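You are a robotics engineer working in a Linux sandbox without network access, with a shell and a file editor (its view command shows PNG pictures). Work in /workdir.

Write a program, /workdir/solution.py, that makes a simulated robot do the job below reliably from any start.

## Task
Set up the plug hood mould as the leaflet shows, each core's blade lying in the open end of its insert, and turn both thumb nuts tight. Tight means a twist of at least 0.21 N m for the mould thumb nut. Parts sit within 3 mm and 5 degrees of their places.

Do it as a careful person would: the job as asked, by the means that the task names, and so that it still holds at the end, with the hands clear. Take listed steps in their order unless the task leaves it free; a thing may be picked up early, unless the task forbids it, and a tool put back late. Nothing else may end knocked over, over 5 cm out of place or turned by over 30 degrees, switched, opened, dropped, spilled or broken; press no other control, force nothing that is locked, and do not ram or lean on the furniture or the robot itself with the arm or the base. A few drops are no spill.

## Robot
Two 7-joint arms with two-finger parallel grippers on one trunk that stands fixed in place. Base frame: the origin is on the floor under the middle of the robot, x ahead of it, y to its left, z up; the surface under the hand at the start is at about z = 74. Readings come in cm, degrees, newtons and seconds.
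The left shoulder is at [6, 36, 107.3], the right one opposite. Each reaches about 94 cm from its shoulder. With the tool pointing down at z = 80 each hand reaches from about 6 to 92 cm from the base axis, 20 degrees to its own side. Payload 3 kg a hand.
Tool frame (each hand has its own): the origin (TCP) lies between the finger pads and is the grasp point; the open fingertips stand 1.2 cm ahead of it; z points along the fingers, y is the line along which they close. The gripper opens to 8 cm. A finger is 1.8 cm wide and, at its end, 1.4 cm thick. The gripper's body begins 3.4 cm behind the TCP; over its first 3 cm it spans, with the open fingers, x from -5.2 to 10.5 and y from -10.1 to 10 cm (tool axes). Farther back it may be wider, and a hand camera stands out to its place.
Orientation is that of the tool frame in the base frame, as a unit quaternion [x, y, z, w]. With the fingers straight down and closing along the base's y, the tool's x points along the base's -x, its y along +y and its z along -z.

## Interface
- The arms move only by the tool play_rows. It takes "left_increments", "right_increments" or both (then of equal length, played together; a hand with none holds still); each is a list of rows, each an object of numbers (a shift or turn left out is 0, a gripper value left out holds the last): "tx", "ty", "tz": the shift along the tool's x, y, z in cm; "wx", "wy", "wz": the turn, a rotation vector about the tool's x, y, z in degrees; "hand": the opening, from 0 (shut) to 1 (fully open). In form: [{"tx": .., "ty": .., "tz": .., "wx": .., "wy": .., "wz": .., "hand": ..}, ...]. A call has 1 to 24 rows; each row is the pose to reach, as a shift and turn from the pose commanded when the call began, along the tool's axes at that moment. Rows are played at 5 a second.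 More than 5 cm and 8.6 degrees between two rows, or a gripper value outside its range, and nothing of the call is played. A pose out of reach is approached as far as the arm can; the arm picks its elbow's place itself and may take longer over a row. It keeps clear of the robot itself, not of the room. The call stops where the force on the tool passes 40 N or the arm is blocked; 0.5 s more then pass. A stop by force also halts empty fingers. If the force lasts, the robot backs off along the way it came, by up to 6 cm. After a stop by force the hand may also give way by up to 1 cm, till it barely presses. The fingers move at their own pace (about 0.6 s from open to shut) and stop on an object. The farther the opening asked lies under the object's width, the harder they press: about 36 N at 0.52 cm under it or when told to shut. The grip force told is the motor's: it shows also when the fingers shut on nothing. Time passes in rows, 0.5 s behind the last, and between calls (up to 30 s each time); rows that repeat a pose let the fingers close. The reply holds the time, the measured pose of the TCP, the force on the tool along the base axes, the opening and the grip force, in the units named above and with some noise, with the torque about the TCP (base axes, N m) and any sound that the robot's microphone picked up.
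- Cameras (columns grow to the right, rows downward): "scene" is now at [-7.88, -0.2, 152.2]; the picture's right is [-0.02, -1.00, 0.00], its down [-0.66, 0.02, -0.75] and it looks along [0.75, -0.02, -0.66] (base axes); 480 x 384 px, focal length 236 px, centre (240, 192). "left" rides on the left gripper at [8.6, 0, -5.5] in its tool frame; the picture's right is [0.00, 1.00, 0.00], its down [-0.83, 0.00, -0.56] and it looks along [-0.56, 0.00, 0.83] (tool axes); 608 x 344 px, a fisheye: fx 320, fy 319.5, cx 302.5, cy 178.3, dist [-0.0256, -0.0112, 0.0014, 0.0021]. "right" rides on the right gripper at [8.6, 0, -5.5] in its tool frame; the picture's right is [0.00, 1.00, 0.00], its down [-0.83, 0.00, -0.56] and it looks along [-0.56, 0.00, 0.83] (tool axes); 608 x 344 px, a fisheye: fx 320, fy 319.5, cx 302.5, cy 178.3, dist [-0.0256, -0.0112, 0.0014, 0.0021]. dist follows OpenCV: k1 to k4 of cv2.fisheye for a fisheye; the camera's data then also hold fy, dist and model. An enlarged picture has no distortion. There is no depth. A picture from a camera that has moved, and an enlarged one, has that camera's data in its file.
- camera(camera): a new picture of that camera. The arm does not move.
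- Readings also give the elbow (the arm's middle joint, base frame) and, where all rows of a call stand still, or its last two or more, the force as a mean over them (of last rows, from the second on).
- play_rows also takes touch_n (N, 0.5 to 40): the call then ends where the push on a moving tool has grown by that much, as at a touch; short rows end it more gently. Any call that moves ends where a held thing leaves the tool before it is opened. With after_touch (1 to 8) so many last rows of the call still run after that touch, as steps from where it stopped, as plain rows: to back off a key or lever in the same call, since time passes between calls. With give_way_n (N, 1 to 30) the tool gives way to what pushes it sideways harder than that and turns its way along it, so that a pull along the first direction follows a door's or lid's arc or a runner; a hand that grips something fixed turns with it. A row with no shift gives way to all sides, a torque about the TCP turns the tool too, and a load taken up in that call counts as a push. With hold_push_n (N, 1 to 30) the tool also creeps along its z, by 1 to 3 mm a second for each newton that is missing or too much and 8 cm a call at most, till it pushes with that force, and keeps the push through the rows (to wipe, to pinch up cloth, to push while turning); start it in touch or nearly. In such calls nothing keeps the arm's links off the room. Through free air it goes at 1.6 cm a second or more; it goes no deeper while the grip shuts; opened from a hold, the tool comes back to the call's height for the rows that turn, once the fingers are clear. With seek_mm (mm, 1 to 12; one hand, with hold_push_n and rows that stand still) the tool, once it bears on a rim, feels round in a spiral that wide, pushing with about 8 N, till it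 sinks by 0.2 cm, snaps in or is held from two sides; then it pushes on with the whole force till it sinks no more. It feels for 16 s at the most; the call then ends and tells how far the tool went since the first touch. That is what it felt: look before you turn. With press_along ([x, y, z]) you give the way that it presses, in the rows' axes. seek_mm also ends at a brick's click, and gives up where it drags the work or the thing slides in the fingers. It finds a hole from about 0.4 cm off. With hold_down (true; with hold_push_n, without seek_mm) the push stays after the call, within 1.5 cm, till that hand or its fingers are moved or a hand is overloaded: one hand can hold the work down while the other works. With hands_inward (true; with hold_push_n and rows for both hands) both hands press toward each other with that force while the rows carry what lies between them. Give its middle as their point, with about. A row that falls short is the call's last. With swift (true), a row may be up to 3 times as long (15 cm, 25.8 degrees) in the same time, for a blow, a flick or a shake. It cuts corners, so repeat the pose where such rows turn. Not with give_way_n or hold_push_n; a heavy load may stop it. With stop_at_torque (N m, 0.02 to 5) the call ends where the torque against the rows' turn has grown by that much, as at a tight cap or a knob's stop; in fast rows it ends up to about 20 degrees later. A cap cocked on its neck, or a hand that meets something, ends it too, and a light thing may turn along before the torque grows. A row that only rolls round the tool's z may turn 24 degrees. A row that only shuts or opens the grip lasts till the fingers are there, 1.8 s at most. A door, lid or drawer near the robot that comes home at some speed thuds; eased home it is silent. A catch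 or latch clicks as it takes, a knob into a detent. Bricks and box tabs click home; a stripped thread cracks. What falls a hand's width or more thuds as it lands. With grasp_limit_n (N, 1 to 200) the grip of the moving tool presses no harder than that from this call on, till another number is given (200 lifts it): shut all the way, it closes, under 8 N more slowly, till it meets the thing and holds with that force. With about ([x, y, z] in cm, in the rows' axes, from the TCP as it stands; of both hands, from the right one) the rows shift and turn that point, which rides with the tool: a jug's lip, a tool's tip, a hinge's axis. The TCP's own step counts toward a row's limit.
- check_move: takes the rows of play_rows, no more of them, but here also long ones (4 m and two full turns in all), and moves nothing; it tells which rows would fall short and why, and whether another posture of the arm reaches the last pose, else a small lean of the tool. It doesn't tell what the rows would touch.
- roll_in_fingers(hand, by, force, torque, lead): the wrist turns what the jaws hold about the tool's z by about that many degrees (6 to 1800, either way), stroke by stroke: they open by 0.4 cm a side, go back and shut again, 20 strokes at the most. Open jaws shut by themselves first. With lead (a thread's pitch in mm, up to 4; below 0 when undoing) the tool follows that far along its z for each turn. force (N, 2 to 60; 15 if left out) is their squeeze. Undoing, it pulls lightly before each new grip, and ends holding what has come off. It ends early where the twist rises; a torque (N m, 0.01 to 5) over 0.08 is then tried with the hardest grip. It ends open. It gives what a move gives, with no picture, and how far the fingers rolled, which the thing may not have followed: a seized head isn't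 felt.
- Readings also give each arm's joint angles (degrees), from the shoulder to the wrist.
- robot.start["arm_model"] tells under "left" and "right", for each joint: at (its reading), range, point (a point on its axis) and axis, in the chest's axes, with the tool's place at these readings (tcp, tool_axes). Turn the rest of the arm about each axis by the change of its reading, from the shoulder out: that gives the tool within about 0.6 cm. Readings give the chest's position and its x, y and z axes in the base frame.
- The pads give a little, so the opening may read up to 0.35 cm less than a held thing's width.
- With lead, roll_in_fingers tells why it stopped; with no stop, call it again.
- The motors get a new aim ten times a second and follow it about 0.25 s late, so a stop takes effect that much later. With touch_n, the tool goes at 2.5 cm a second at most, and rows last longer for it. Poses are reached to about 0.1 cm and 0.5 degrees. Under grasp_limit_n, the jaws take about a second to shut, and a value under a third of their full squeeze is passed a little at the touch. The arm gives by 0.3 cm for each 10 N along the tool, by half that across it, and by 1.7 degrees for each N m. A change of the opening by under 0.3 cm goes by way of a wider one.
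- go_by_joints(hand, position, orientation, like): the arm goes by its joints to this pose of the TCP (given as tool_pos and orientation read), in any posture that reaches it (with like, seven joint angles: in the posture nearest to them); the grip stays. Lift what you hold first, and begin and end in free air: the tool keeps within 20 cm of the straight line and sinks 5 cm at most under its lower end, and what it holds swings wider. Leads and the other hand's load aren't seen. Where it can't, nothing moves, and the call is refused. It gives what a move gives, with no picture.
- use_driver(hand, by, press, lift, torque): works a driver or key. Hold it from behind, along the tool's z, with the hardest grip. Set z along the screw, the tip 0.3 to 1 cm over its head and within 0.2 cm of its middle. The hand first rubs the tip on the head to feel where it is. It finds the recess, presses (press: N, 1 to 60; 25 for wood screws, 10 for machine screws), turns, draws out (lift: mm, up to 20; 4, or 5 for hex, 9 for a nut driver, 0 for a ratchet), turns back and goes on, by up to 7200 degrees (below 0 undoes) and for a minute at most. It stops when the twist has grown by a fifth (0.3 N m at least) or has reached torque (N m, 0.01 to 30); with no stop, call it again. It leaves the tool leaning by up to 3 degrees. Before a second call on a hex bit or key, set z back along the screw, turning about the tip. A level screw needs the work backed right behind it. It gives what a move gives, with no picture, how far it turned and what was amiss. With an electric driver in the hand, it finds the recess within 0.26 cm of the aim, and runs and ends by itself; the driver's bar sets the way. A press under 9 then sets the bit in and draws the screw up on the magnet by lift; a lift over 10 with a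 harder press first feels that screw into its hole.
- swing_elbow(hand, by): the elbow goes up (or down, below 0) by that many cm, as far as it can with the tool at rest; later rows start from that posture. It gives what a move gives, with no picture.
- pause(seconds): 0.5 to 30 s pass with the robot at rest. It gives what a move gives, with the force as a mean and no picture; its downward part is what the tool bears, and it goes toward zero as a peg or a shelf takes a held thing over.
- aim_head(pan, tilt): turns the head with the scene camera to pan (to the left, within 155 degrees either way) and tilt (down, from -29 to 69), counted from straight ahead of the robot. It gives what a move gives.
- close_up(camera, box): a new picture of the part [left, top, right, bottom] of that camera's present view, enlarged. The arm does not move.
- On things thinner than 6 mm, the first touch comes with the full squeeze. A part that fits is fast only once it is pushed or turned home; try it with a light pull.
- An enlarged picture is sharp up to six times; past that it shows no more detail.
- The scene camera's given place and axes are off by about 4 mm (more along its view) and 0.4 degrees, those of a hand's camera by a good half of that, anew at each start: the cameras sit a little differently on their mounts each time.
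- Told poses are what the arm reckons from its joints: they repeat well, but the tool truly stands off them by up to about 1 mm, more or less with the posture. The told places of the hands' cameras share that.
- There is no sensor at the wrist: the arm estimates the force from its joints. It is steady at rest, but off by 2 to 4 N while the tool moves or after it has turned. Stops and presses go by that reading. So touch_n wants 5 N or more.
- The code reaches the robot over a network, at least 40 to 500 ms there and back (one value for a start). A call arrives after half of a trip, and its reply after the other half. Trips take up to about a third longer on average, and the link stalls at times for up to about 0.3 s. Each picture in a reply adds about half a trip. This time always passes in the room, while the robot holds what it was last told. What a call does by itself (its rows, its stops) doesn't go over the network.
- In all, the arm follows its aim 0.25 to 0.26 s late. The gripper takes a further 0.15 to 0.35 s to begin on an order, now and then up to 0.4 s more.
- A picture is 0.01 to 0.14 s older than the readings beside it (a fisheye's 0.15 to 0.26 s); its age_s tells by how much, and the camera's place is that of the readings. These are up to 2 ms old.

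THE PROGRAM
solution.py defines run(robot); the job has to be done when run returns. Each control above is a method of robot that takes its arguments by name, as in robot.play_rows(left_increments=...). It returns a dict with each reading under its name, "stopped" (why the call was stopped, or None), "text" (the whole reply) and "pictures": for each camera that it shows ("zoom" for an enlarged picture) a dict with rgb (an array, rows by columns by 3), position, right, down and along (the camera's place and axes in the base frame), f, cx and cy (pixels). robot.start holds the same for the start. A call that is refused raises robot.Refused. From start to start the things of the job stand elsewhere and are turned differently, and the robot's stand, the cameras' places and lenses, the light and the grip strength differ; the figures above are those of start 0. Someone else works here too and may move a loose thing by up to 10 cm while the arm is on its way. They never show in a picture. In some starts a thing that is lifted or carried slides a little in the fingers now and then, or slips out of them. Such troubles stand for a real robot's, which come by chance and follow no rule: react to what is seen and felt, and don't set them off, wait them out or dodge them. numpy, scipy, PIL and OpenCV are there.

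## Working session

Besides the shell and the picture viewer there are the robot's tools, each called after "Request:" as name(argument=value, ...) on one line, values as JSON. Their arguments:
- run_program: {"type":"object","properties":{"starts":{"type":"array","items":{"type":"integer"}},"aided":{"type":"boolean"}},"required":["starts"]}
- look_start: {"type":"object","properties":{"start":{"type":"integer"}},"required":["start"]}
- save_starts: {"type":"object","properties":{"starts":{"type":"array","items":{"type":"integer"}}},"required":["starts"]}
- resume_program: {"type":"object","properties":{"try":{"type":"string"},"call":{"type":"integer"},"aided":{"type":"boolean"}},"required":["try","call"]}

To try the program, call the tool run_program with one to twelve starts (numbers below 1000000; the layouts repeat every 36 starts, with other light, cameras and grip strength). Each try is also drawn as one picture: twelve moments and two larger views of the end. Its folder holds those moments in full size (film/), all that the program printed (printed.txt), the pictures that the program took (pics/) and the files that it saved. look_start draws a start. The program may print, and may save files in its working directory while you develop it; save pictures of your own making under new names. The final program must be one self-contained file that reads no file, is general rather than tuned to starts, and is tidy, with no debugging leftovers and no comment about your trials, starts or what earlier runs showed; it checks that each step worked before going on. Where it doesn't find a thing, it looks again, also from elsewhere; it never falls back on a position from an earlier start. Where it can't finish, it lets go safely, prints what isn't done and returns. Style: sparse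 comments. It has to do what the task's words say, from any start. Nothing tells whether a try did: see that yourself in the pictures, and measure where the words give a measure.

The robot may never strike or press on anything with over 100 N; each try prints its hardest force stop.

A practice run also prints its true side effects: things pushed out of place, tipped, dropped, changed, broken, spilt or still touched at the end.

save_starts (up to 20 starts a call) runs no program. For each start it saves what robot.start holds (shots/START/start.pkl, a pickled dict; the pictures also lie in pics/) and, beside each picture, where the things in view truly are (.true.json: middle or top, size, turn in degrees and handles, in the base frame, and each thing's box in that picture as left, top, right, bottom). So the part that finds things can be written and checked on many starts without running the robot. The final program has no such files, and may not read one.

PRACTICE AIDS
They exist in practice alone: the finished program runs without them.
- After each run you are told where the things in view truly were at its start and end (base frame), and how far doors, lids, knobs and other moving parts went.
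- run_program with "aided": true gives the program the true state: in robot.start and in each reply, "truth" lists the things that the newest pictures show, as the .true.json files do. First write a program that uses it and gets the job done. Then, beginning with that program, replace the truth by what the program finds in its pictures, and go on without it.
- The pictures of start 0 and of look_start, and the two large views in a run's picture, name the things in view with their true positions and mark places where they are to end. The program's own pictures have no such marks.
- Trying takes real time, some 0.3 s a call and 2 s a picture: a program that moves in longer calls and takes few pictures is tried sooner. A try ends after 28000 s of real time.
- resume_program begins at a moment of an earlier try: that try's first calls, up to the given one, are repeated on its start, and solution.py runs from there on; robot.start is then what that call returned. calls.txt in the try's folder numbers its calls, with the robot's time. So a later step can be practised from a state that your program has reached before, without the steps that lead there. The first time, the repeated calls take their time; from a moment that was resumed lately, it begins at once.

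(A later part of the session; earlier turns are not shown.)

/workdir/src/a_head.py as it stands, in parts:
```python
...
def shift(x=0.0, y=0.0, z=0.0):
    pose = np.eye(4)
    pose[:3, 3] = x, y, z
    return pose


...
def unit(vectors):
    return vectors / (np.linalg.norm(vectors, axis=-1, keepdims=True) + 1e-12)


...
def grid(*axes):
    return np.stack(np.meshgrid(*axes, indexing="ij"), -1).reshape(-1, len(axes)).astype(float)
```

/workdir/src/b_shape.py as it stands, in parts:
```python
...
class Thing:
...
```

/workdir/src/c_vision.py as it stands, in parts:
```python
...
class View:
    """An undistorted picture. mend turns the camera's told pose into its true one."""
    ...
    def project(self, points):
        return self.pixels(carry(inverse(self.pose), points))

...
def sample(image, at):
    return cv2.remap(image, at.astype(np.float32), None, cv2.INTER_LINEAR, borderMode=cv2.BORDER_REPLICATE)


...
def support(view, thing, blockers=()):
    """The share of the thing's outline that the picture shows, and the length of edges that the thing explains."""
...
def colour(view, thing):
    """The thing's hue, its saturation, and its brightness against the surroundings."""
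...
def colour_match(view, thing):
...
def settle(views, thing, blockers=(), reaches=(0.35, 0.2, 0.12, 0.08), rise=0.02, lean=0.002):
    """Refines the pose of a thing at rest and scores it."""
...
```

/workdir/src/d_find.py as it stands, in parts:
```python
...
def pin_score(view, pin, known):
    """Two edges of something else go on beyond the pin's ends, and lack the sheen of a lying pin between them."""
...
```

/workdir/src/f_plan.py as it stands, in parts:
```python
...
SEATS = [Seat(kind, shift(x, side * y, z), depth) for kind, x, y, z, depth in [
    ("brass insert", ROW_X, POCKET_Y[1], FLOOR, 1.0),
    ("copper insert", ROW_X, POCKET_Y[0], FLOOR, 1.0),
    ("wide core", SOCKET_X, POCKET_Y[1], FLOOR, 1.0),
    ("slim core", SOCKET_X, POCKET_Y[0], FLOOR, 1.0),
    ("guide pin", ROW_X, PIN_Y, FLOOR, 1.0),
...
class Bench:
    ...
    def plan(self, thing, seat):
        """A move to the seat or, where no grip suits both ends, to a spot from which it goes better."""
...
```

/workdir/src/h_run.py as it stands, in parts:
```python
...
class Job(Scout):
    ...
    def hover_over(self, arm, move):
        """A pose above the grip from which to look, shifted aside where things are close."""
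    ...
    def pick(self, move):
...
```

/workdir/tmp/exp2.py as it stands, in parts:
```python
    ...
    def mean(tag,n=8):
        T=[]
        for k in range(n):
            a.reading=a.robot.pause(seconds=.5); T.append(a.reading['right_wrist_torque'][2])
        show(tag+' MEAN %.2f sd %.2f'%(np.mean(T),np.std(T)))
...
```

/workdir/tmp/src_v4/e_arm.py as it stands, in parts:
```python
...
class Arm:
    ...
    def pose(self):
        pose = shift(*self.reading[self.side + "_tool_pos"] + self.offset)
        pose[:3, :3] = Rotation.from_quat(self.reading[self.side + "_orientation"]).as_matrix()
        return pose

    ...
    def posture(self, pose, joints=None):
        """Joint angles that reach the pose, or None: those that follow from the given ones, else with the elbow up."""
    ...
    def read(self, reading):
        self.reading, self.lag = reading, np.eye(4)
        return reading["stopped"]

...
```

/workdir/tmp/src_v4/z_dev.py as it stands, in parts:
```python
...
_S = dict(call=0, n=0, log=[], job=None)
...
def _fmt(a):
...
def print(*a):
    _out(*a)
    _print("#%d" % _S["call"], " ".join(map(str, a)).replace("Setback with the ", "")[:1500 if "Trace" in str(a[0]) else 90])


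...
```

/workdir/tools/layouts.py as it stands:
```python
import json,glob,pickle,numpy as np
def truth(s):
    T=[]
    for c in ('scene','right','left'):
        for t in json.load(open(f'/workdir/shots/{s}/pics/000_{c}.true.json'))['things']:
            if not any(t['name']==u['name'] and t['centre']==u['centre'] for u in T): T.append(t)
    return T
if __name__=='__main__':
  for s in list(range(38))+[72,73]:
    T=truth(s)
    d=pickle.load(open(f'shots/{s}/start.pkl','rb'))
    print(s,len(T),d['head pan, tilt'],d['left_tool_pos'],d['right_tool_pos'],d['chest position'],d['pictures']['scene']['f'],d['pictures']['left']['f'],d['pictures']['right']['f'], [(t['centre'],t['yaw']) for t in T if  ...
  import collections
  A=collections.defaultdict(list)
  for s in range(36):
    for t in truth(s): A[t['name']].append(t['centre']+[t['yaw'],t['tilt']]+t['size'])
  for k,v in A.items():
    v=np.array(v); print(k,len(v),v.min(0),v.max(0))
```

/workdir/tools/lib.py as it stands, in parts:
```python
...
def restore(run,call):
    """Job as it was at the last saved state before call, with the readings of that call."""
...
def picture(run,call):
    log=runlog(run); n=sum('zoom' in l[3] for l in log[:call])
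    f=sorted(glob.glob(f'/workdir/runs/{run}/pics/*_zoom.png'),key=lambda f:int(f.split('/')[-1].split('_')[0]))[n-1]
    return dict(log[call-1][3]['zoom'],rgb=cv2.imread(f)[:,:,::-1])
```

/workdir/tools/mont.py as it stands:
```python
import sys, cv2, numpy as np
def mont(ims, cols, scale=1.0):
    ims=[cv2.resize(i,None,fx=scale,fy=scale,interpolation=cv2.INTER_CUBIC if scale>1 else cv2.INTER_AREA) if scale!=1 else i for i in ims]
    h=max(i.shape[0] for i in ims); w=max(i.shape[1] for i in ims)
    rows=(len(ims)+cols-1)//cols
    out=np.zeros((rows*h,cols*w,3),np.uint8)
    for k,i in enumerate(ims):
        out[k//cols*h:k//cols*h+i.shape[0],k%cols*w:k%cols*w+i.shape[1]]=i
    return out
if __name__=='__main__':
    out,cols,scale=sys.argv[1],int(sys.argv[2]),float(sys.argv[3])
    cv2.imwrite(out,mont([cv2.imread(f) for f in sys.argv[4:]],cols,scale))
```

```bash
cd /workdir && ls runs/022_start169 | head -30; grep -n "" runs/022_start169/trace.txt | awk -F: '{print}' | cut -c1-260 | sed -n '/guide pin/,$p' | grep -v "^.*load" | sed -n 1,10p; echo ...; cut -c1-240 runs/022_start169/trace.txt | grep -n "#2[2-9][0-9]" | head -60
```

```text
calls.txt
film
film.png
log.pkl
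pics
printed.txt
solution.py
state_029.pkl
state_044.pkl
state_062.pkl
state_082.pkl
state_098.pkl
state_113.pkl
state_129.pkl
state_147.pkl
state_165.pkl
state_183.pkl
state_198.pkl
state_213.pkl
state_222.pkl
state_234.pkl
state_255.pkl
state_271.pkl
state_281.pkl
state_289.pkl
state_297.pkl
state_305.pkl
state_313.pkl
state_321.pkl
state_329.pkl
253:#198 ===== guide pin@-8.2 
254:#198 plan guide pin[72.7  17.17 76.14] h0 t0 s0.66 e4.4 {0.10 -0.13 0.04 h0 T0} guide pin@-8.2 -> Move(left c0.55 w1.2 hc0.2 open3.4/2.4 pick y180 l0 end y-90 l0 SEAT sl0 at[0.  0.  3.3]) (1.1s) 
255:#198 plan guide pin[ 86.01 -43.07  74.64] h-110 t90 s0.52 e2.1 {WRONG 13.41 -60.37 -1.46 h0 T0} guide pin@-8.2 -> None (2.0s) 
256:   .199 play l n13  t458 [72.65, 17.2, 83.62] F [-0.8, -1.3, 0.1] w 4.96 0.0 q [6, 43, 11, 92, -10, 46, -158] 
257:#200 look [guide pin[72.62 17.21 76.13] h-0 t0 s0.77 e3.8 {0.02 -0.09 0.03 h0 T0}; guide pin[72.61 17.21 76.13] h0 t0 s0.77 e3.8 {0.01 -0.09 0.03 h0 T0}] v200_046_look.jpg
258:#200 inspect left guide pin[72.7  17.17 76.14] h0 t0 s0.66 e4.4 {0.10 -0.13 0.04 h0 T0} -> guide pin[72.62 17.21 76.13] h-0 t0 s0.77 e3.8 {0.02 -0.09 0.03 h0 T0} (0.2s) 
259:#200 plan guide pin[72.62 17.21 76.13] h-0 t0 s0.77 e3.8 {0.02 -0.09 0.03 h0 T0} guide pin@-8.2 -> Move(left c0.55 w1.2 hc0.2 open3.4/2.4 pick y180 l0 end y-90 l0 SEAT sl0 at[0.  0.  3.3]) (0.8s) 
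260:   .201 play l n4  t462 [72.57, 17.22, 83.52] F [-0.8, -1.5, 1.0] w 3.36 0.0 q [6, 42, 11, 93, -10, 46, -158] 
261:   .202 play l n6 {'touch_n': 8} t464 [72.57, 17.18, 80.62] F [1.1, 1.7, -0.9] w 3.36 0.0 q [6, 46, 11, 92, -11, 43, -158] 
262:   .203 play l n7 {'touch_n': 8} t466 [72.55, 17.2, 77.58] F [-0.8, 0.4, 0.9] w 3.36 0.0 q [7, 49, 10, 91, -12, 41, -158] 
...
282:#222 found [top plate[74.41 -2.65 74.84] h-6 t0 s0.84 e60.4 {-0.09 -0.05 0.04 h0 T0}; sprue bush[ 69.07 -20.97  75.27] h0 t0 s0.72 e10.3 {-0.03 -0.07 0.07 h0 T0}; thumb nut[82.99  5.02 74.83] h0 t0 s0.66 e7.3 {-0.11 -0.18 0.03 h0 T0}; thumb
283:#222 survey [leaflet[95.87 -1.18 87.02] h-0 t0 s0.85 e43.1; leaflet[ 95.8  -70.66  86.94] h-0 t0 s0.71 e21.8; rack[ 69.89 -36.73  86.05] h-0 t0 s0.60 e86.9; pin block[73.63 24.53 74.94] h23 t0 s0.73 e24.6; bush block[ 77.37 -20.79  74.84] h
284:#222 recover guide pin@8.2 -> None (11.1s) 
285:#222 ===== guide pin@8.2 
286:#222 plan guide pin[ 82.75 -41.35  77.6 ] h-95 t90 s0.54 e2.8 {WRONG 18.45 -32.15 0.10 h0 T0} guide pin@8.2 -> Move(right c9.81 w1.2 hc1.9 open3.4/2.4 pick y87 l37 end y60 l52 SHIFT sl0 at[0.8 0.  2.8]) (1.0s) 
289:#225 look [guide pin[ 80.7  -43.4   74.41] h-1 t88 s0.25 e3.0 {WRONG 16.40 -34.20 -3.09 h0 T0}; guide pin[ 80.7  -43.58  74.6 ] h-0 t90 s0.23 e2.7 {WRONG 16.40 -34.38 -2.90 h0 T0}; guide pin[ 83.66 -40.04  76.25] h-0 t2 s0.33 e1.3 {WRONG 19
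290:#225 !! inspect right guide pin[ 82.75 -41.35  77.6 ] h-95 t90 s0.54 e2.8 {WRONG 18.45 -32.15 0.10 h0 T0} SETBACK: the guide pin is not where it was seen 
295:#234 found [top plate[74.41 -2.65 74.84] h-6 t0 s0.84 e60.2 {-0.09 -0.05 0.04 h0 T0}; sprue bush[ 69.07 -20.97  75.27] h0 t0 s0.72 e10.3 {-0.03 -0.07 0.07 h0 T0}; thumb nut[82.99  5.02 74.83] h0 t0 s0.66 e7.4 {-0.11 -0.18 0.03 h0 T0}; thumb
296:#234 survey [leaflet[95.87 -1.18 87.02] h-0 t0 s0.85 e43.1; leaflet[ 95.79 -70.52  86.94] h-0 t0 s0.54 e14.2; rack[ 69.89 -36.73  86.05] h-0 t0 s0.60 e87.8; pin block[73.63 24.54 74.94] h23 t0 s0.73 e24.5; bush block[ 77.37 -20.79  74.84] h
297:#234 recover guide pin@8.2 -> None (9.9s) 
298:#234 ===== guide pin@8.2 
299:#234 plan guide pin[ 70.36 -10.61  74.64] h-97 t90 s0.40 e1.9 {WRONG 6.06 -1.41 -2.86 h0 T0} guide pin@8.2 -> None (2.1s) 
301:#240 found [top plate[74.41 -2.65 74.84] h-6 t0 s0.84 e60.5 {-0.09 -0.05 0.04 h0 T0}; sprue bush[ 69.07 -20.97  75.27] h0 t0 s0.72 e10.3 {-0.03 -0.07 0.07 h0 T0}; thumb nut[82.99  5.01 74.83] h0 t0 s0.65 e7.2 {-0.11 -0.19 0.03 h0 T0}; thumb
302:#240 survey [leaflet[95.87 -1.18 87.02] h-0 t0 s0.85 e43.1; leaflet[ 95.79 -70.59  86.94] h-0 t0 s0.63 e18.2; rack[ 69.89 -36.73  86.05] h-0 t0 s0.60 e87.6; pin block[73.63 24.53 74.94] h23 t0 s0.73 e24.6; bush block[ 77.37 -20.79  74.84] h
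305:#243 look [guide pin[ 51.57 -12.75  74.64] h89 t90 s0.16 e1.9 {WRONG -12.73 -3.55 -2.86 h0 T0}; guide pin[ 50.36 -16.7   74.64] h-91 t90 s0.16 e1.8 {WRONG -13.94 -7.50 -2.86 h0 T0}; guide pin[ 51.56 -13.21  74.64] h90 t90 s0.16 e1.8 {WRONG 
307:#245 look [guide pin[ 67.99 -21.56  74.64] h-90 t90 s0.05 e0.0 {WRONG 3.69 -12.36 -2.86 h0 T0}; guide pin[ 70.74 -19.81  74.64] h158 t90 s0.05 e0.0 {WRONG 6.44 -10.61 -2.86 h0 T0}; guide pin[ 71.74 -19.81  76.14] h180 t180 s0.07 e0.0 {WRONG
309:#247 look [guide pin[33.63  0.54 74.65] h-92 t90 s0.19 e1.3 {WRONG -30.67 9.74 -2.85 h0 T0}; guide pin[33.58 -0.93 74.65] h-91 t90 s0.16 e1.2 {WRONG -30.72 8.27 -2.85 h0 T0}; guide pin[33.6  -0.91 74.65] h90 t90 s0.15 e1.1 {WRONG -30.70 8.2
311:#249 look [guide pin[ 51.8  -25.    74.64] h90 t90 s0.24 e3.2 {WRONG -12.50 -15.80 -2.86 h0 T0}; guide pin[ 51.8  -25.01  74.64] h-90 t90 s0.20 e2.6 {WRONG -12.50 -15.81 -2.86 h0 T0}; guide pin[ 53.42 -26.52  74.64] h179 t90 s0.18 e2.0 {WRO
313:#251 look [guide pin[ 51.36 -25.03  74.64] h90 t90 s0.23 e3.3 {WRONG -12.94 -15.83 -2.86 h0 T0}; guide pin[ 51.37 -25.04  74.64] h89 t90 s0.22 e2.7 {WRONG -12.93 -15.84 -2.86 h0 T0}; guide pin[ 51.36 -32.17  74.64] h-91 t90 s0.19 e2.4 {WRON
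317:#255 look [guide pin[66.79 19.38 74.64] h26 t90 s0.45 e1.7 {-0.01 -0.12 0.04 h0 T90}; guide pin[66.69 19.33 74.64] h-156 t90 s0.45 e1.6 {-0.11 -0.17 0.04 h0 T90}; guide pin[65.56 18.9  74.64] h18 t90 s0.39 e1.0 {WRONG -1.24 -0.60 0.04 h0 T9
318:#255 search guide pin [ 52.18 -13.04  79.9 ] -> True (10.4s) 
319:#255 recover guide pin@8.2 -> None (21.2s) 
320:#255 ===== guide pin@8.2 
321:#255 plan guide pin[66.79 19.38 74.64] h26 t90 s0.45 e1.7 {-0.01 -0.12 0.04 h0 T90} guide pin@8.2 -> Move(left c9.17 w1.2 hc1.9 open3.4/2.4 pick y24 l23 end y-15 l60 SHIFT sl0 at[0.7 0.  2.7]) (0.7s) 
323:#257 look [guide pin[66.82 19.42 74.61] h-158 t90 s0.73 e5.1 {0.02 -0.08 0.01 h0 T90}; guide pin[66.82 19.42 74.61] h-158 t90 s0.73 e5.1 {0.02 -0.08 0.01 h0 T90}; guide pin[67.04 19.51 74.62] h22 t90 s0.50 e3.3 {0.24 0.01 0.02 h0 T90}] v257
324:#257 inspect left guide pin[66.79 19.38 74.64] h26 t90 s0.45 e1.7 {-0.01 -0.12 0.04 h0 T90} -> guide pin[66.82 19.42 74.61] h-158 t90 s0.73 e5.1 {0.02 -0.08 0.01 h0 T90} (0.2s) 
325:#257 plan guide pin[66.82 19.42 74.61] h-158 t90 s0.73 e5.1 {0.02 -0.08 0.01 h0 T90} guide pin@8.2 -> Move(left c7.02 w1.2 hc2.2 open3.4/2.4 pick y22 l30 end y22 l30 SHIFT sl0 at[0.8 0.  2.8]) (0.6s) 
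327:#259 look [guide pin[66.81 19.39 74.58] h-158 t90 s0.59 e4.8 {0.01 -0.11 -0.02 h0 T90}; guide pin[66.8  19.38 74.61] h-158 t90 s0.59 e4.8 {0.00 -0.12 0.01 h0 T90}; guide pin[66.87 19.41 74.62] h22 t90 s0.45 e3.7 {0.07 -0.09 0.02 h0 T90}] v2
328:#259 inspect left guide pin[66.82 19.42 74.61] h-158 t90 s0.73 e5.1 {0.02 -0.08 0.01 h0 T90} -> guide pin[66.81 19.39 74.58] h-158 t90 s0.59 e4.8 {0.01 -0.11 -0.02 h0 T90} (0.2s) 
329:#259 plan guide pin[66.81 19.39 74.58] h-158 t90 s0.59 e4.8 {0.01 -0.11 -0.02 h0 T90} guide pin@8.2 -> Move(left c6.92 w1.2 hc2.2 open3.4/2.4 pick y22 l30 end y22 l30 SHIFT sl0 at[0.8 0.  2.8]) (0.6s) 
337:#267 load [-0.   -0.02 -0.07 -0.1  -0.39  0.19] 0.391 slid [ 0.02  0.01  0.23 -0.12 -9.35  0.17] 0.520 guide pin[45.12  2.92 76.24] h-147 t90 s0.39 e0.0 {-0.08 -0.18 0.04 h0 T90} v267_063_load.jpg
342:#271 set_down left [ 46.98   3.76  74.64  17.09 -88.79  17.09] 2.400 -> None (0.2s) 
343:#271 ===== guide pin@8.2 
344:#271 plan guide pin[45.03  2.98 74.65] h22 t90 s0.00 e0.0 {-0.07 -0.12 0.05 h0 T90} guide pin@8.2 -> Move(right c10.48 w1.2 hc2.0 open3.4/2.4 pick y22 l30 end y30 l60 SHIFT sl0 at[0.8 0.  2.8]) (1.4s) 
350:#281 found [top plate[74.41 -2.65 74.84] h-6 t0 s0.84 e60.3 {-0.09 -0.05 0.04 h0 T0}; sprue bush[ 69.07 -20.98  75.27] h0 t0 s0.72 e10.3 {-0.03 -0.08 0.07 h0 T0}; thumb nut[82.99  5.01 74.83] h0 t0 s0.66 e7.3 {-0.11 -0.19 0.03 h0 T0}; thumb
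351:#281 survey [leaflet[95.87 -1.18 87.02] h-0 t0 s0.85 e43.1; leaflet[ 95.8  -70.56  86.94] h-0 t0 s0.59 e16.5; rack[ 69.89 -36.73  86.05] h-0 t0 s0.60 e86.9; pin block[73.63 24.54 74.94] h23 t0 s0.73 e24.4; bush block[ 77.37 -20.79  74.84] h
352:#281 recover guide pin@8.2 -> None (8.4s) 
353:#281 ===== guide pin@8.2 
354:#281 plan guide pin[45.03  2.98 74.65] h22 t90 s0.00 e0.0 {-0.07 -0.12 0.05 h0 T90} guide pin@8.2 -> Move(right c10.48 w1.2 hc2.0 open3.4/2.4 pick y22 l30 end y30 l60 SHIFT sl0 at[0.8 0.  2.8]) (1.5s) 
358:#289 found [top plate[74.41 -2.65 74.84] h-6 t0 s0.84 e60.3 {-0.09 -0.05 0.04 h0 T0}; sprue bush[ 69.07 -20.97  75.27] h0 t0 s0.72 e10.4 {-0.03 -0.07 0.07 h0 T0}; thumb nut[82.99  5.02 74.83] h0 t0 s0.66 e7.3 {-0.11 -0.18 0.03 h0 T0}; thumb
359:#289 survey [leaflet[95.87 -1.18 87.02] h-0 t0 s0.85 e43.1; leaflet[ 95.79 -70.6   86.94] h-0 t0 s0.64 e18.6; rack[ 69.89 -36.73  86.05] h-0 t0 s0.60 e87.5; pin block[73.63 24.54 74.94] h23 t0 s0.73 e24.6; bush block[ 77.37 -20.79  74.84] h
360:#289 recover guide pin@8.2 -> None (8.6s) 
361:#289 ===== guide pin@8.2 
362:#289 plan guide pin[45.03  2.98 74.65] h22 t90 s0.00 e0.0 {-0.07 -0.12 0.05 h0 T90} guide pin@8.2 -> Move(right c10.48 w1.2 hc2.0 open3.4/2.4 pick y22 l30 end y30 l60 SHIFT sl0 at[0.8 0.  2.8]) (1.5s) 
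366:#297 found [top plate[74.41 -2.65 74.84] h-6 t0 s0.84 e60.5 {-0.09 -0.05 0.04 h0 T0}; sprue bush[ 69.07 -20.97  75.27] h0 t0 s0.72 e10.3 {-0.03 -0.07 0.07 h0 T0}; thumb nut[82.99  5.02 74.83] h0 t0 s0.66 e7.3 {-0.11 -0.18 0.03 h0 T0}; thumb
367:#297 survey [leaflet[95.87 -1.18 87.02] h-0 t0 s0.85 e43.2; leaflet[ 95.81 -70.65  86.94] h0 t0 s0.71 e21.9; rack[ 69.89 -36.73  86.05] h-0 t0 s0.59 e86.7; pin block[73.63 24.54 74.94] h23 t0 s0.73 e24.4; bush block[ 77.37 -20.79  74.84] h-
368:#297 recover guide pin@8.2 -> None (7.8s) 
369:#297 ===== guide pin@8.2 
370:#297 plan guide pin[45.03  2.98 74.65] h22 t90 s0.00 e0.0 {-0.07 -0.12 0.05 h0 T90} guide pin@8.2 -> Move(right c10.48 w1.2 hc2.0 open3.4/2.4 pick y22 l30 end y30 l60 SHIFT sl0 at[0.8 0.  2.8]) (1.4s) 
```

```bash
cd /workdir && cat > tmp/t6.py <<'E'
exec(open('/workdir/tools/lib.py').read())
j=restore('022_start169',271)
th=[t for t in j.loose if t.kind=='guide pin'][0]
print(th.pose, th.middle)
seat=SEATS[len(j.done)]
m=j.plan(th,seat)
print(_fmt(m)); print(m.pick, m.target)
arm=m.arm
q=arm.posture(m.pick); print('pick',None if q is None else np.degrees(q))
for z in range(0,8):
    q2=arm.posture(shift(z=z)@m.pick); q3=arm.posture(shift(z=z)@m.pick,q)
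    print(z,None if q2 is None else np.degrees(q2),None if q3 is None else np.degrees(q3))
h=j.hover_over(arm,m); print(h[:3,3]-m.pick[:3,3], arm.posture(h))
print(np.degrees(arm.low),np.degrees(arm.high))
e=m.target@m.hold.pose
print(np.degrees(arm.posture(e)))
E
OMP_NUM_THREADS=1 python3 tmp/t6.py; cut -c1-200 runs/022_start169/trace.txt | sed -n 330,349p
```

```text
[[ 0.   -0.37 -0.93 46.98]
 [ 0.    0.93 -0.37  3.76]
 [ 1.   -0.    0.   74.64]
 [ 0.    0.    0.    1.  ]] [45.03  2.98 74.65]
Move(right c10.48 w1.2 hc2.0 open3.4/2.4 pick y22 l30 end y30 l60 SHIFT sl0 at[0.8 0.  2.8])
[[-0.8  -0.37  0.46 44.23]
 [-0.32  0.93  0.19  2.66]
 [-0.5   0.   -0.87 75.73]
 [ 0.    0.    0.    1.  ]] [[ 0.87 -0.5   0.   45.02]
 [ 0.5   0.87  0.   -1.02]
 [ 0.    0.    1.   74.04]
 [ 0.    0.    0.    1.  ]]
pick [ 93.49  54.02 -53.46 131.3  -52.01 -26.68  96.1 ]
0 [ 93.49  54.02 -53.46 131.3  -52.01 -26.68  96.1 ] [ 93.49  54.02 -53.46 131.3  -52.01 -26.68  96.1 ]
1 None [ 93.51  51.89 -53.85 131.89 -53.58 -25.6   96.15]
2 None [ 93.52  49.76 -54.24 132.49 -55.15 -24.53  96.2 ]
3 None [ 93.26  47.21 -54.31 132.85 -57.13 -22.87  96.43]
4 None [ 93.01  44.71 -54.37 133.25 -59.04 -21.31  96.63]
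5 None [ 92.61  42.06 -54.27 133.61 -61.06 -19.56  96.87]
6 None [ 92.03  39.23 -53.95 133.9  -63.21 -17.6   97.15]
7 None [ 90.68  36.03 -52.74 134.11 -65.7  -15.15  97.52]
[0. 0. 6.] None
[-159.  -94. -159.   41. -159.  -28. -204.] [159.  94. 159. 169. 159. 174. 114.]
[ 37.58  64.34   1.26  66.06   6.8  109.07   7.34]
   .260 play l n4  t606 [66.31, 19.2, 81.53] F [-1.7, 2.6, 3.5] w 3.4 0.1 q [15, 48, -5, 83, 20, 76, 23] 
   .261 play l n6 {'touch_n': 8} t608 [66.32, 19.18, 78.56] F [-1.5, -0.4, 0.3] w 3.4 0.1 q [15, 51, -5, 82, 20, 74, 22] 
   .262 play l n6 {'touch_n': 8} t610 [66.26, 19.21, 75.58] F [-0.5, -2.7, 1.2] w 3.38 0.1 q [15, 54, -4, 81, 20, 72, 22] 
   .263 play l n2  t611 [66.25, 19.21, 75.58] F [-0.3, -2.4, 0.9] w 3.38 0.0 q [15, 54, -4, 81, 20, 72, 22] 
   .264 play l n1  t612 [66.25, 19.17, 75.58] F [-0.3, -3.5, -0.4] w 1.05 34.0 q [15, 54, -4, 81, 20, 72, 22] 
   .265 play l n5  t614 [66.23, 19.19, 78.55] F [0.7, 0.7, -2.3] w 1.05 34.1 q [16, 51, -6, 82, 21, 74, 22] 
   .266 play l n16  t618 [44.52, 2.7, 77.18] F [0.3, 0.2, -0.2] w 1.05 34.0 q [31, 33, 4, 120, 30, 49, 32] 
#267 load [-0.   -0.02 -0.07 -0.1  -0.39  0.19] 0.391 slid [ 0.02  0.01  0.23 -0.12 -9.35  0.17] 0.520 guide pin[45.12  2.92 76.24] h-147 t90 s0.39 e0.0 {-0.08 -0.18 0.04 h0 T90} v267_063_load.jpg
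   .268 play l n3  t620 [44.47, 2.73, 76.39] F [0.9, -0.3, -2.5] w 1.05 33.5 q [30, 34, 4, 120, 31, 49, 31] 
   .269 play l n8 {'touch_n': 7} t622 [44.5, 2.67, 75.56] F [-1.7, -1.4, 1.3] w 1.05 33.7 q [30, 35, 4, 119, 31, 48, 30] 
   .270 play l n1  t624 [44.45, 2.75, 75.56] F [-1.5, -1.3, 1.6] w 2.35 0.0 q [30, 35, 4, 119, 31, 48, 30] 
   .271 play l n9  t626 [44.5, 2.76, 81.56] F [0.8, 0.2, 0.7] w 2.35 0.1 q [30, 27, 4, 122, 30, 53, 34] 
#271 set_down left [ 46.98   3.76  74.64  17.09 -88.79  17.09] 2.400 -> None (0.2s) 
#271 ===== guide pin@8.2 
#271 plan guide pin[45.03  2.98 74.65] h22 t90 s0.00 e0.0 {-0.07 -0.12 0.05 h0 T90} guide pin@8.2 -> Move(right c10.48 w1.2 hc2.0 open3.4/2.4 pick y22 l30 end y30 l60 SHIFT sl0 at[0.8 0.  2.8]) (1.4s)
   .272 play l n20  t632 [36.7, 43.64, 103.59] F [0.4, -1.8, 1.5] w 2.35 0.1 q [5, -41, -19, 159, -12, 64, -1] 
   .273 play l n5  t634 [35.93, 47.95, 105.95] F [0.5, -0.4, -0.8] w 2.35 0.1 q [2, -44, -22, 157, -17, 66, -7] 
Setback with the guide pin: a pose is out of reach
   .274 play r n3  t636 [36.07, -48.07, 106.05] F [0.3, -0.8, 0.6] w 7.96 0.1 q [3, -44, -23, 157, -17, 66, -7] 
   .275 play r n5  t637 [36.07, -48.07, 106.06] F [0.9, -1.1, 0.4] w 7.96 0.0 q [3, -44, -23, 157, -17, 66, -7] 
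```

```bash
cd /workdir && python3 tools/hist.py 022_start179 "guide pin" 195 330 | head -70
```

```text
  T195 [54.4, -10.3, 76.1] y180 t0
  T195 [60.0, 17.4, 76.1] y-102 t0
#203 plan gui[ 54.4 -10.3 76.1] h0 t0 s0.6 e4.3 gui@-8.2 -> Move(right c0.7 w1.2 hc0.2 open3.4/2.4 pick y-180 l0 end y-75 l0 SEAT sl0 at[0. 0. 3.3]) (2.3s)
#203 plan gui[59.7 17.3 76.1] h0 t0 s0.6 e4.2 gui@-8.2 -> Move(right c0.7 w1.2 hc0.2 open3.4/2.4 pick y180 l0 end y-75 l0 SEAT sl0 at[0. 0. 3.3]) (2.1s)
#205 inspect right gui[ 54.4 -10.3 76.1] h0 t0 s0.6 e4.3 -> gui[ 54.2 -10.2 76.1] h0 t0 s0.6 e3.2 (0.2s)
#205 plan gui[ 54.2 -10.2 76.1] h0 t0 s0.6 e3.2 gui@-8.2 -> Move(right c0.7 w1.2 hc0.2 open3.4/2.4 pick y180 l0 end y-75 l0 SEAT sl0 at[0. 0. 3.3]) (2.2s)
  T211 [54.4, -10.2, 79.1] y180 t1
  T212 [58.0, -17.2, 74.6] y-119 t90
SB gui: stopped in row 20 (right hand): the held thing left the tool; the commanded pose is now the measured one
  T213 [57.5, -18.1, 74.6] y61 t90
#223 found gui[59.7 17.3 76.1] h0 t0 s0.6 e4.5; gui[ 57.5 -18.0 74.6] h-27 t90 s0.5 e3.7]
#223 plan gui[59.7 17.3 76.1] h0 t0 s0.6 e4.5 gui@-8.2 -> Move(right c0.9 w1.2 hc0.2 open3.4/2.4 pick y-0 l0 end y-75 l0 SEAT sl0 at[0. 0. 3.3]) (2.2s)
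#223 plan gui[ 57.5 -18.0 74.6] h-27 t90 s0.5 e3.7 gui@-8.2 -> Move(left c6.3 w1.2 hc2.2 open3.4/2.4 pick y-28 l23 end y-88 l23 SHIFT sl0 at[0.7 0. 2.8]) (0.5s)
#226 inspect right gui[59.7 17.3 76.1] h0 t0 s0.6 e4.5 -> gui[60. 17.4 76.1] h0 t0 s0.6 e3.2 (0.2s)
#226 plan gui[60. 17.4 76.1] h0 t0 s0.6 e3.2 gui@-8.2 -> Move(right c0.6 w1.2 hc0.2 open3.4/2.4 pick y-0 l0 end y-75 l0 SEAT sl0 at[0. 0. 3.3]) (1.8s)
  T232 [60.0, 17.3, 79.1] y-102 t0
  T233 [69.4, -14.2, 79.6] y-177 t0
  T235 [69.3, -14.1, 78.8] y-178 t0
  T236 [69.3, -14.1, 77.5] y-178 t0
#239 plan gui[ 57.5 -18.0 74.6] h-27 t90 s0.5 e3.7 gui@8.2 -> Move(right c6.6 w1.2 hc2.2 open3.4/2.4 pick y-28 l23 end y-148 l23 SHIFT sl0 at[0.7 0. 2.8]) (0.6s)
#241 !! inspect right gui[ 57.5 -18.0 74.6] h-27 t90 s0.5 e3.7 SETBACK: the gui is not where it was seen
SB gui: the gui is not where it was seen
#252 found 
#292 search gui [ 61.3 -11.9 82.3] -> False (10.6s)
SB gui: no gui is in sight
#301 found gui[ 57.5 -18.1 74.6] h-29 t90 s0.5 e3.9]
#301 plan gui[ 57.5 -18.1 74.6] h-29 t90 s0.5 e3.9 gui@8.2 -> Move(left c6.4 w1.2 hc2.2 open3.4/2.4 pick y-29 l23 end y-89 l23 SHIFT sl0 at[0.7 0. 2.8]) (0.5s)
#304 !! inspect left gui[ 57.5 -18.1 74.6] h-29 t90 s0.5 e3.9 SETBACK: the gui is not where it was seen
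SB gui: the gui is not where it was seen
#314 found gui[80.2 7.4 76.1] h180 t180 s0.3 e1.7X]
```

```bash
cd /workdir && grep "^#241 look\|^#304 look" runs/022_start179/trace.txt | cut -c1-900; cat tmp/t5.py; ls runs/022_start179/*.jpg | grep "v241\|v304"
```

```text
#241 look [guide pin[ 57.44 -18.09  74.62] h-29 t90 s0.41 e3.6 {-0.06 0.01 0.02 h0 T90}; guide pin[ 57.55 -18.15  74.61] h151 t90 s0.38 e3.7 {0.05 -0.05 0.01 h0 T90}; guide pin[ 56.2  -17.43  76.13] h0 t0 s0.39 e1.8 {WRONG -1.30 0.67 1.53 h0 T90}] v241_055_look.jpg
#304 look [guide pin[ 57.3  -18.06  74.63] h-28 t90 s0.40 e3.7 {-0.20 0.04 0.03 h0 T90}; guide pin[ 57.42 -18.12  74.61] h152 t90 s0.38 e3.7 {-0.08 -0.02 0.01 h0 T90}; guide pin[ 55.99 -17.36  76.11] h0 t0 s0.40 e1.9 {WRONG -1.51 0.74 1.51 h0 T90}] v304_071_look.jpg
exec(open('tools/lib.py').read())
def at(run,c):
    j=restore(run,c-1); arm=j.arms[j.log[c-1][1]['camera']=='right']; p=picture(run,c); _S['truth']=j.log[c-1][2].get('truth')
    view=View(dict(p,position=p['position']+arm.offset),arm.mend); arm.look=lambda *a:view
    j.loose=[t for t in j.loose if t.kind!=j.due.kind]; return j,arm,view
for run,c,spot in(('021_start129',318,(77,8,74)),('021_start140',68,(64.3,4.3,74)),('021_start140',101,(64.3,4.3,74))):
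    j,arm,view=at(run,c); kind=j.due.kind
    G=choose(j.guesses(view,kind,RESTS[kind],np.array(spot,float),(12,12),j.standing+j.loose+arm.jaws,True),PARTS,view.eye,.3); print(_fmt(G))
for c in(71,75,119,137,140,143):
    j,arm,view=at(run,c); j.loose.append(G[0])
    try: r=j.inspect(arm,G[0]); print(c,_fmt(r))
    except Setback: print(c,None)
print(_fmt(j.plan(r,SEATS[1])))
runs/022_start179/v241_055_look.jpg
runs/022_start179/v304_071_look.jpg
```

```bash
cd /workdir && cat src/c_vision.py
```

```text
# ---------------------------------------------------------------- seeing

def told_pose(picture):
    u, _, vt = np.linalg.svd(np.stack([picture["right"], picture["down"], picture["along"]], 1))
    pose = shift(*picture["position"])
    pose[:3, :3] = u @ vt
    return pose


class View:
    """An undistorted picture. mend turns the camera's told pose into its true one."""

    def __init__(self, picture, mend=np.eye(4)):
        self.rgb = np.asarray(picture["rgb"], np.float32)
        self.tone = cv2.GaussianBlur(np.sqrt(self.rgb + 6), (0, 0), 0.8)
        self.size = np.array(self.rgb.shape[1::-1])
        self.focal, self.centre = picture["f"], np.array([picture["cx"], picture["cy"]]) - 0.5
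        self.told = told_pose(picture)
        self.pose = self.told @ mend
        self.reliefs = {}

    @property
    def eye(self):
        return self.pose[:3, 3]

    def pixels(self, local):
        return self.centre + self.focal * local[..., :2] / np.maximum(local[..., 2:], 0.5)

    def project(self, points):
        return self.pixels(carry(inverse(self.pose), points))

    def contains(self, pixels, border=3):
        return ((pixels > border) & (pixels < self.size - 1 - border)).all(-1)

    def scale(self, point):
        return self.focal / max((point - self.eye) @ self.pose[:3, 2], 3)

    def relief(self, shrink):
        """For each of eight directions, how plain an edge of that direction is near each pixel."""
        if shrink not in self.reliefs:
            tone = self.tone[:self.size[1] // shrink * shrink, :self.size[0] // shrink * shrink]
            tone = cv2.resize(tone, None, fx=1 / shrink, fy=1 / shrink, interpolation=cv2.INTER_AREA)
            gx, gy = cv2.Sobel(tone, -1, 1, 0) / 8, cv2.Sobel(tone, -1, 0, 1) / 8
            xx, xy, yy = (gx * gx).sum(2), (gx * gy).sum(2), (gy * gy).sum(2)
            strength, direction = (xx + yy) / (xx + yy + 0.07), np.arctan2(2 * xy, xx - yy)
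            maps = []
            for k in range(8):
                fitting = (255 * strength * np.maximum(np.cos(direction - k * np.pi / 4), 0) ** 2).astype(np.uint8)
                near = cv2.dilate(fitting, np.ones((3, 3), np.uint8))
                maps.append(np.maximum(near, cv2.dilate(near, np.ones((3, 3), np.uint8)) // 2))
                maps[-1][[0, -1]] = maps[-1][:, [0, -1]] = 50
            self.reliefs[shrink] = np.stack(maps)
        return self.reliefs[shrink]

    def slopes(self, pixels, normals, reach):
        """The edge strength along each normal, at half-pixel steps within reach."""
        steps = np.arange(-np.ceil(reach) - 1, np.ceil(reach) + 1.01, 0.5)
        profile = 0
        for side in (-1.5, 0, 1.5):
            at = (pixels + side * normals[:, ::-1] * (1, -1))[:, None] + steps[:, None] * normals[:, None]
            profile = profile + sample(self.tone, at) / 3
        return steps[1:-1], np.linalg.norm(profile[:, 2:] - profile[:, :-2], axis=2)

    def edges(self, pixels, normals, reach):
        """The offset and strength of the likeliest edge along each normal."""
        steps, slope = self.slopes(pixels, normals, reach)
        inner = slope[:, 1:-1]
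        peaks = np.where((inner >= slope[:, 2:]) & (inner > slope[:, :-2]), inner / (1 + inner / 2), 0)
        rows, best = np.arange(len(slope)), (peaks * np.exp(-(steps[1:-1] / reach) ** 2)).argmax(1)
        a, b, c = (slope[rows, best + k] for k in range(3))
        between = np.clip(0.25 * (a - c) / np.minimum(a - 2 * b + c, -1e-6), -0.5, 0.5)
        return steps[best + 1] + between, np.where(peaks[rows, best] > 0, b, 0)


def sample(image, at):
    return cv2.remap(image, at.astype(np.float32), None, cv2.INTER_LINEAR, borderMode=cv2.BORDER_REPLICATE)


def stitch(pictures):
    """One picture from overlapping enlargements by a camera at rest, their exposures evened out."""
    focal, (height, width) = pictures[0]["f"], pictures[0]["rgb"].shape[:2]
    starts = np.array([(-p["cx"] / p["f"], -p["cy"] / p["f"]) for p in pictures]) * focal
    corner = starts.min(0)
    size = (starts.max(0) - corner + (width, height)).astype(int)
    total, weight = np.zeros((size[1], size[0], 3), np.float32), np.zeros((size[1], size[0]), np.float32)
    fade = np.outer(*[np.minimum(np.minimum(np.arange(n), np.arange(n)[::-1]) + 0.1, 16) for n in (height, width)])
    for picture, start in zip(pictures, starts):
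        warp = np.c_[np.eye(2) * focal / picture["f"], start - corner]
        tile = cv2.warpAffine(np.asarray(picture["rgb"], np.float32), warp, tuple(size), flags=cv2.INTER_CUBIC,
                              borderMode=cv2.BORDER_REPLICATE)
        share = cv2.warpAffine(fade.astype(np.float32), warp, tuple(size))
        both = (share > 1) & (weight > 1)
        if both.any():
            tile *= (total[both] / weight[both, None]).mean(0) / tile[both].mean(0)
        total += tile * share[..., None]
        weight += share
    return dict(pictures[0], rgb=np.maximum(total / (weight[..., None] + 1e-6), 0), cx=-corner[0], cy=-corner[1])


def traced(view, shape, seen, blockers=()):
    """The visible edges of a shape whose pose in the camera frame is seen: points, pixels, normals, lengths, fine."""
    points, tangents, fine = shape.outline(inverse(seen)[:3, 3])
    pixels = view.pixels(carry(seen, points))
    keep = view.contains(pixels) & (carry(seen, points)[:, 2] > 2)
    placed = carry(view.pose @ seen, points)
    for thing in blockers:
        keep[keep] = ~thing.hides(placed[keep], view.eye, max(2.2 * seen[2, 3] / view.focal, 0.05))
    points, tangents, pixels = points[keep], tangents[keep], pixels[keep]
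    along = (view.pixels(carry(seen, points + 0.01 * tangents)) - pixels) / 0.01
    lengths = shape.spacing * np.linalg.norm(along, axis=1) * carry(seen, points)[:, 2] / view.focal
    return points, pixels, unit(along)[:, ::-1] * (1, -1), lengths, fine[keep]


def adjust(model, spread, reaches, start=None):
    """Fits edges. model(x) lists (view, shape, pose in the camera frame, blockers); spread is how far x may stray."""
    spread = np.asarray(spread, float)
    x = np.zeros(len(spread)) if start is None else np.array(start, float)
    for reach in reaches:
        matches = []
        for view, shape, seen, blockers in model(x):
            points, pixels, normals, _, _ = traced(view, shape, seen, blockers)
            if len(points) < 5:
                matches.append(None)
                continue
            scale = view.focal / carry(seen, points)[:, 2].mean()
            span = max(reach * scale, 1.5)
            offset, strength = view.edges(pixels, normals, span)
            trust = np.clip((strength - 0.1) / 0.3, 0, 1) / (1 + (offset / (0.4 * span)) ** 2)
            weight = np.sqrt(trust * min(1, 3 * shape.radius / len(points))) / np.hypot(0.3, 0.015 * scale)
            matches.append((points, pixels + offset[:, None] * normals, normals * weight[:, None]))

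        def misfit(y):
            return np.concatenate([((view.pixels(carry(seen, m[0])) - m[1]) * m[2]).sum(1)
                                   for (view, _, seen, _), m in zip(model(y), matches) if m] + [y / spread])

        now = misfit(x)
        slopes = np.stack([(misfit(x + 1e-4 * e) - now) / 1e-4 for e in np.eye(len(x))], 1)
        x = x - np.linalg.lstsq(slopes, now, rcond=None)[0]
    return x


def support(view, thing, blockers=()):
    """The share of the thing's outline that the picture shows, and the length of edges that the thing explains."""
    _, pixels, normals, lengths, fine = traced(view, thing.shape, inverse(view.pose) @ thing.pose, blockers)
    if len(pixels) < 12:
        return np.zeros(2)
    slack = max(0.9, 0.06 * view.scale(thing.middle))
    offset, strength = view.edges(pixels, normals, 1.5 * slack)
    at, along = pixels + offset[:, None] * normals, normals[:, ::-1] * (1, -1)
    across = np.linalg.norm(sample(view.tone, (at + along)[None]) - sample(view.tone, (at - along)[None]), axis=2)[0] / 2
    shown = strength ** 2 / (strength ** 2 + 0.04 + 8 * across ** 2) * np.exp(-0.5 * (offset / slack) ** 2)
    weight = np.where(fine, 0.3, 1.0) * lengths
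    return np.array([shown @ weight / (weight.sum() + 0.4), (shown - 0.22) @ lengths])


def colour(view, thing):
    """The thing's hue, its saturation, and its brightness against the surroundings."""
    rgb = np.median(sample(view.rgb, view.project(carry(thing.pose, thing.shape.skin))[None])[0], axis=0)
    a = np.linspace(0, 2 * np.pi, 24, endpoint=False)
    around = sample(view.rgb, view.project(thing.middle + 3.5 * np.c_[np.cos(a), np.sin(a), 0 * a])[None])[0]
    hue, saturation, value = cv2.cvtColor(rgb[None, None].astype(np.float32), cv2.COLOR_RGB2HSV)[0, 0]
    return hue, saturation, value / (np.median(around.max(1)) + 1)


def ramp(value, bad, good):
    return float(np.clip((value - bad) / (good - bad), 0, 1))


def colour_match(view, thing):
    if thing.kind not in PARTS:
        return 1.0
    hue, saturation, brightness = colour(view, thing)
    if thing.kind in ("brass insert", "thumb nut"):
        return 0.4 + 0.6 * ramp(hue, 24, 31) * ramp(hue, 80, 65) * ramp(saturation + 0.3 * ramp(hue, 42, 48), 0.52, 0.64)
    if thing.kind == "copper insert":
        return 0.4 + 0.6 * ramp(hue, 33, 27) * ramp(saturation, 0.35, 0.55)
    black = thing.kind in ("slim core", "sprue bush")
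    fit = ramp(brightness, 0.85, 0.5) if black else ramp(brightness, 0.25, 0.5) * ramp(saturation, 0.7, 0.56)
    return 1 - (1 - fit) * (0.6 if view.scale(thing.middle) < 22 else 0.15)  # from close by, the shape tells more


def sweep(view, kind, poses, moves, step, count=1):
    """Tries every pose with every shift, step apart. Gives the few best as things."""
    shape = SHAPES[kind]
    middle = carry(poses[len(poses) // 2], shape.middle) - UP * max(shape.middle[2] - 2.2, 0)
    shrink = max(1, int(round(view.scale(middle) * step / 2.6)))
    maps = view.relief(shrink)
    _, height, width = maps.shape
    moves = moves[view.contains(view.project(middle + moves))]
    if not len(moves):
        return []
    slides = np.round((view.project(middle + moves) - view.project(middle)) / shrink).astype(np.int32)
    best, which = np.zeros(len(slides)), np.zeros(len(slides), int)
    for i, pose in enumerate(poses):
        seen = inverse(view.pose) @ pose
        points, tangents = shape.sketch(inverse(seen)[:3, 3])
        pixels = view.pixels(carry(seen, points))
        along = view.pixels(carry(seen, points + 0.01 * tangents)) - pixels
        layer = np.round(np.arctan2(-along[:, 0], along[:, 1]) * 8 / np.pi).astype(np.int32) % 8
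        u, v = np.round((pixels + 0.5) / shrink - 0.5).astype(np.int32).T
        index = np.clip(v[:, None] + slides[:, 1], 0, height - 1) * width + np.clip(u[:, None] + slides[:, 0], 0, width - 1)
        score = maps.take(index + (layer * height * width)[:, None]).sum(0, dtype=np.int32) / (255 * max(len(u), 1))
        which[score > best] = i
        best = np.maximum(best, score)
    found = []
    while len(found) < count and best.max() > 0:
        i = best.argmax()
        found.append(Thing(kind, shift(*moves[i]) @ poses[which[i]], best[i]))
        best[np.linalg.norm(moves - moves[i], axis=1) < 0.8] = 0
    return found


def sweep_around(view, kind, attitudes, centre, span, step=0.25, count=1):
    ticks = np.arange(-round(span / step), round(span / step) + 1) * step
    return sweep(view, kind, [shift(*centre) @ attitude for attitude in attitudes], grid(ticks, ticks, [0]), step, count)


def attitudes_of(kind, rest=("x", 0)):
    base = turn(*rest)
    if kind in ROUND and abs(base[2, 2]) > 0.99:
        yaws = [0]
    elif kind in ("top plate", "bolster"):
        yaws = np.arange(-90, 90, 2)
    elif kind in RESTS:
        yaws = np.arange(0, 360, 7.5)
    else:
        yaws = np.arange(-6, 7, 2)
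    return [resting(kind, turn("z", yaw) @ base) for yaw in yaws]


def settle(views, thing, blockers=(), reaches=(0.35, 0.2, 0.12, 0.08), rise=0.02, lean=0.002):
    """Refines the pose of a thing at rest and scores it."""
    middle = thing.middle

    def moved(x):
        return about(middle, twist(x)) @ thing.pose

    blockers = [b for b in blockers if any(in_line(view.eye, thing, b) for view in views)]
    x = adjust(lambda x: [(view, thing.shape, inverse(view.pose) @ moved(x), blockers) for view in views],
               [0.5, 0.5, rise, lean, lean, 0.15], reaches)
    result = Thing(thing.kind, moved(x))
    result.score, result.evidence = np.mean([support(v, result, blockers) * colour_match(v, result) for v in views], 0)
    return result


def in_line(eye, thing, other):
    """Whether other may hide some of thing."""
    way = thing.middle - eye
    t = np.clip((other.middle - eye) @ way / (way @ way), 0, 1)
    return np.linalg.norm(eye + t * way - other.middle) < thing.shape.radius + other.shape.radius
```

```bash
cd /workdir && python3 tools/mont.py tmp/m.png 2 1.0 runs/022_start179/v241_055_look.jpg runs/022_start179/v304_071_look.jpg && cat > tmp/t7.py <<'E'
exec(open('tools/lib.py').read())
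def at(run,c):
    j=restore(run,c-1); arm=j.arms[j.log[c-1][1]['camera']=='right']; p=picture(run,c); _S['truth']=j.log[c-1][2].get('truth')
    view=View(dict(p,position=p['position']+arm.offset),arm.mend); arm.look=lambda *a:view
    return j,arm,view
for c in(241,304):
    j,arm,view=at('022_start179',c)
    th=[t for t in j.loose if t.kind=='guide pin'][0]
    known=j.standing+arm.jaws
    pin=settle([view],th,known,rise=.05)
    echo=[support(view, Thing(pin.kind, pin.pose @ shift(z=z)), known)[0] for z in (-3, 3)]
    axes = unit(np.cross(pin.pose[:3, 2], pin.middle - view.eye)), pin.pose[:3, 2]
    patch = view.project(pin.middle + grid(np.linspace(-0.33, 0.33, 7), np.linspace(-1.2, 1.2, 9)) @ axes)
    sh=np.median(sample(view.tone, patch.reshape(7, 9, 2)).mean(2), axis=1)
    print(_fmt(pin),support(view,pin,known),colour(view,pin),colour_match(view,pin),echo,sh,np.ptp(sh),pin_score(view,pin,known))
    cv2.imwrite(f'tmp/p{c}.png',view.rgb[:,:,::-1])
E
OMP_NUM_THREADS=1 python3 tmp/t7.py
```

```text
guide pin[ 57.53 -18.14  74.6 ] h151 t90 s0.57 e3.6 {0.03 -0.04 0.00 h0 T90} [0.57 3.59] (np.float32(50.873238), np.float32(0.12315698), np.float32(0.92324936)) 1.0 [np.float64(0.16703183499967103), np.float64(0.12412274115788578)] [8.91 9.22 9.47 9.67 9.72 9.71 9.16] 0.8082981 0.38492158304142254
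guide pin[ 57.41 -18.12  74.61] h152 t90 s0.59 e3.7 {-0.09 -0.02 0.01 h0 T90} [0.59 3.74] (np.float32(79.855995), np.float32(0.073098645), np.float32(0.8441135)) 1.0 [np.float64(0.17422894596186772), np.float64(0.12915881361461648)] [ 9.22  9.59  9.87 10.03 10.02  9.94  9.35] 0.81339645 0.3922144457332541[ WARN:0@0.421] global loadsave.cpp:1063 imwrite_ Unsupported depth image for selected encoder is fallbacked to CV_8U.
```

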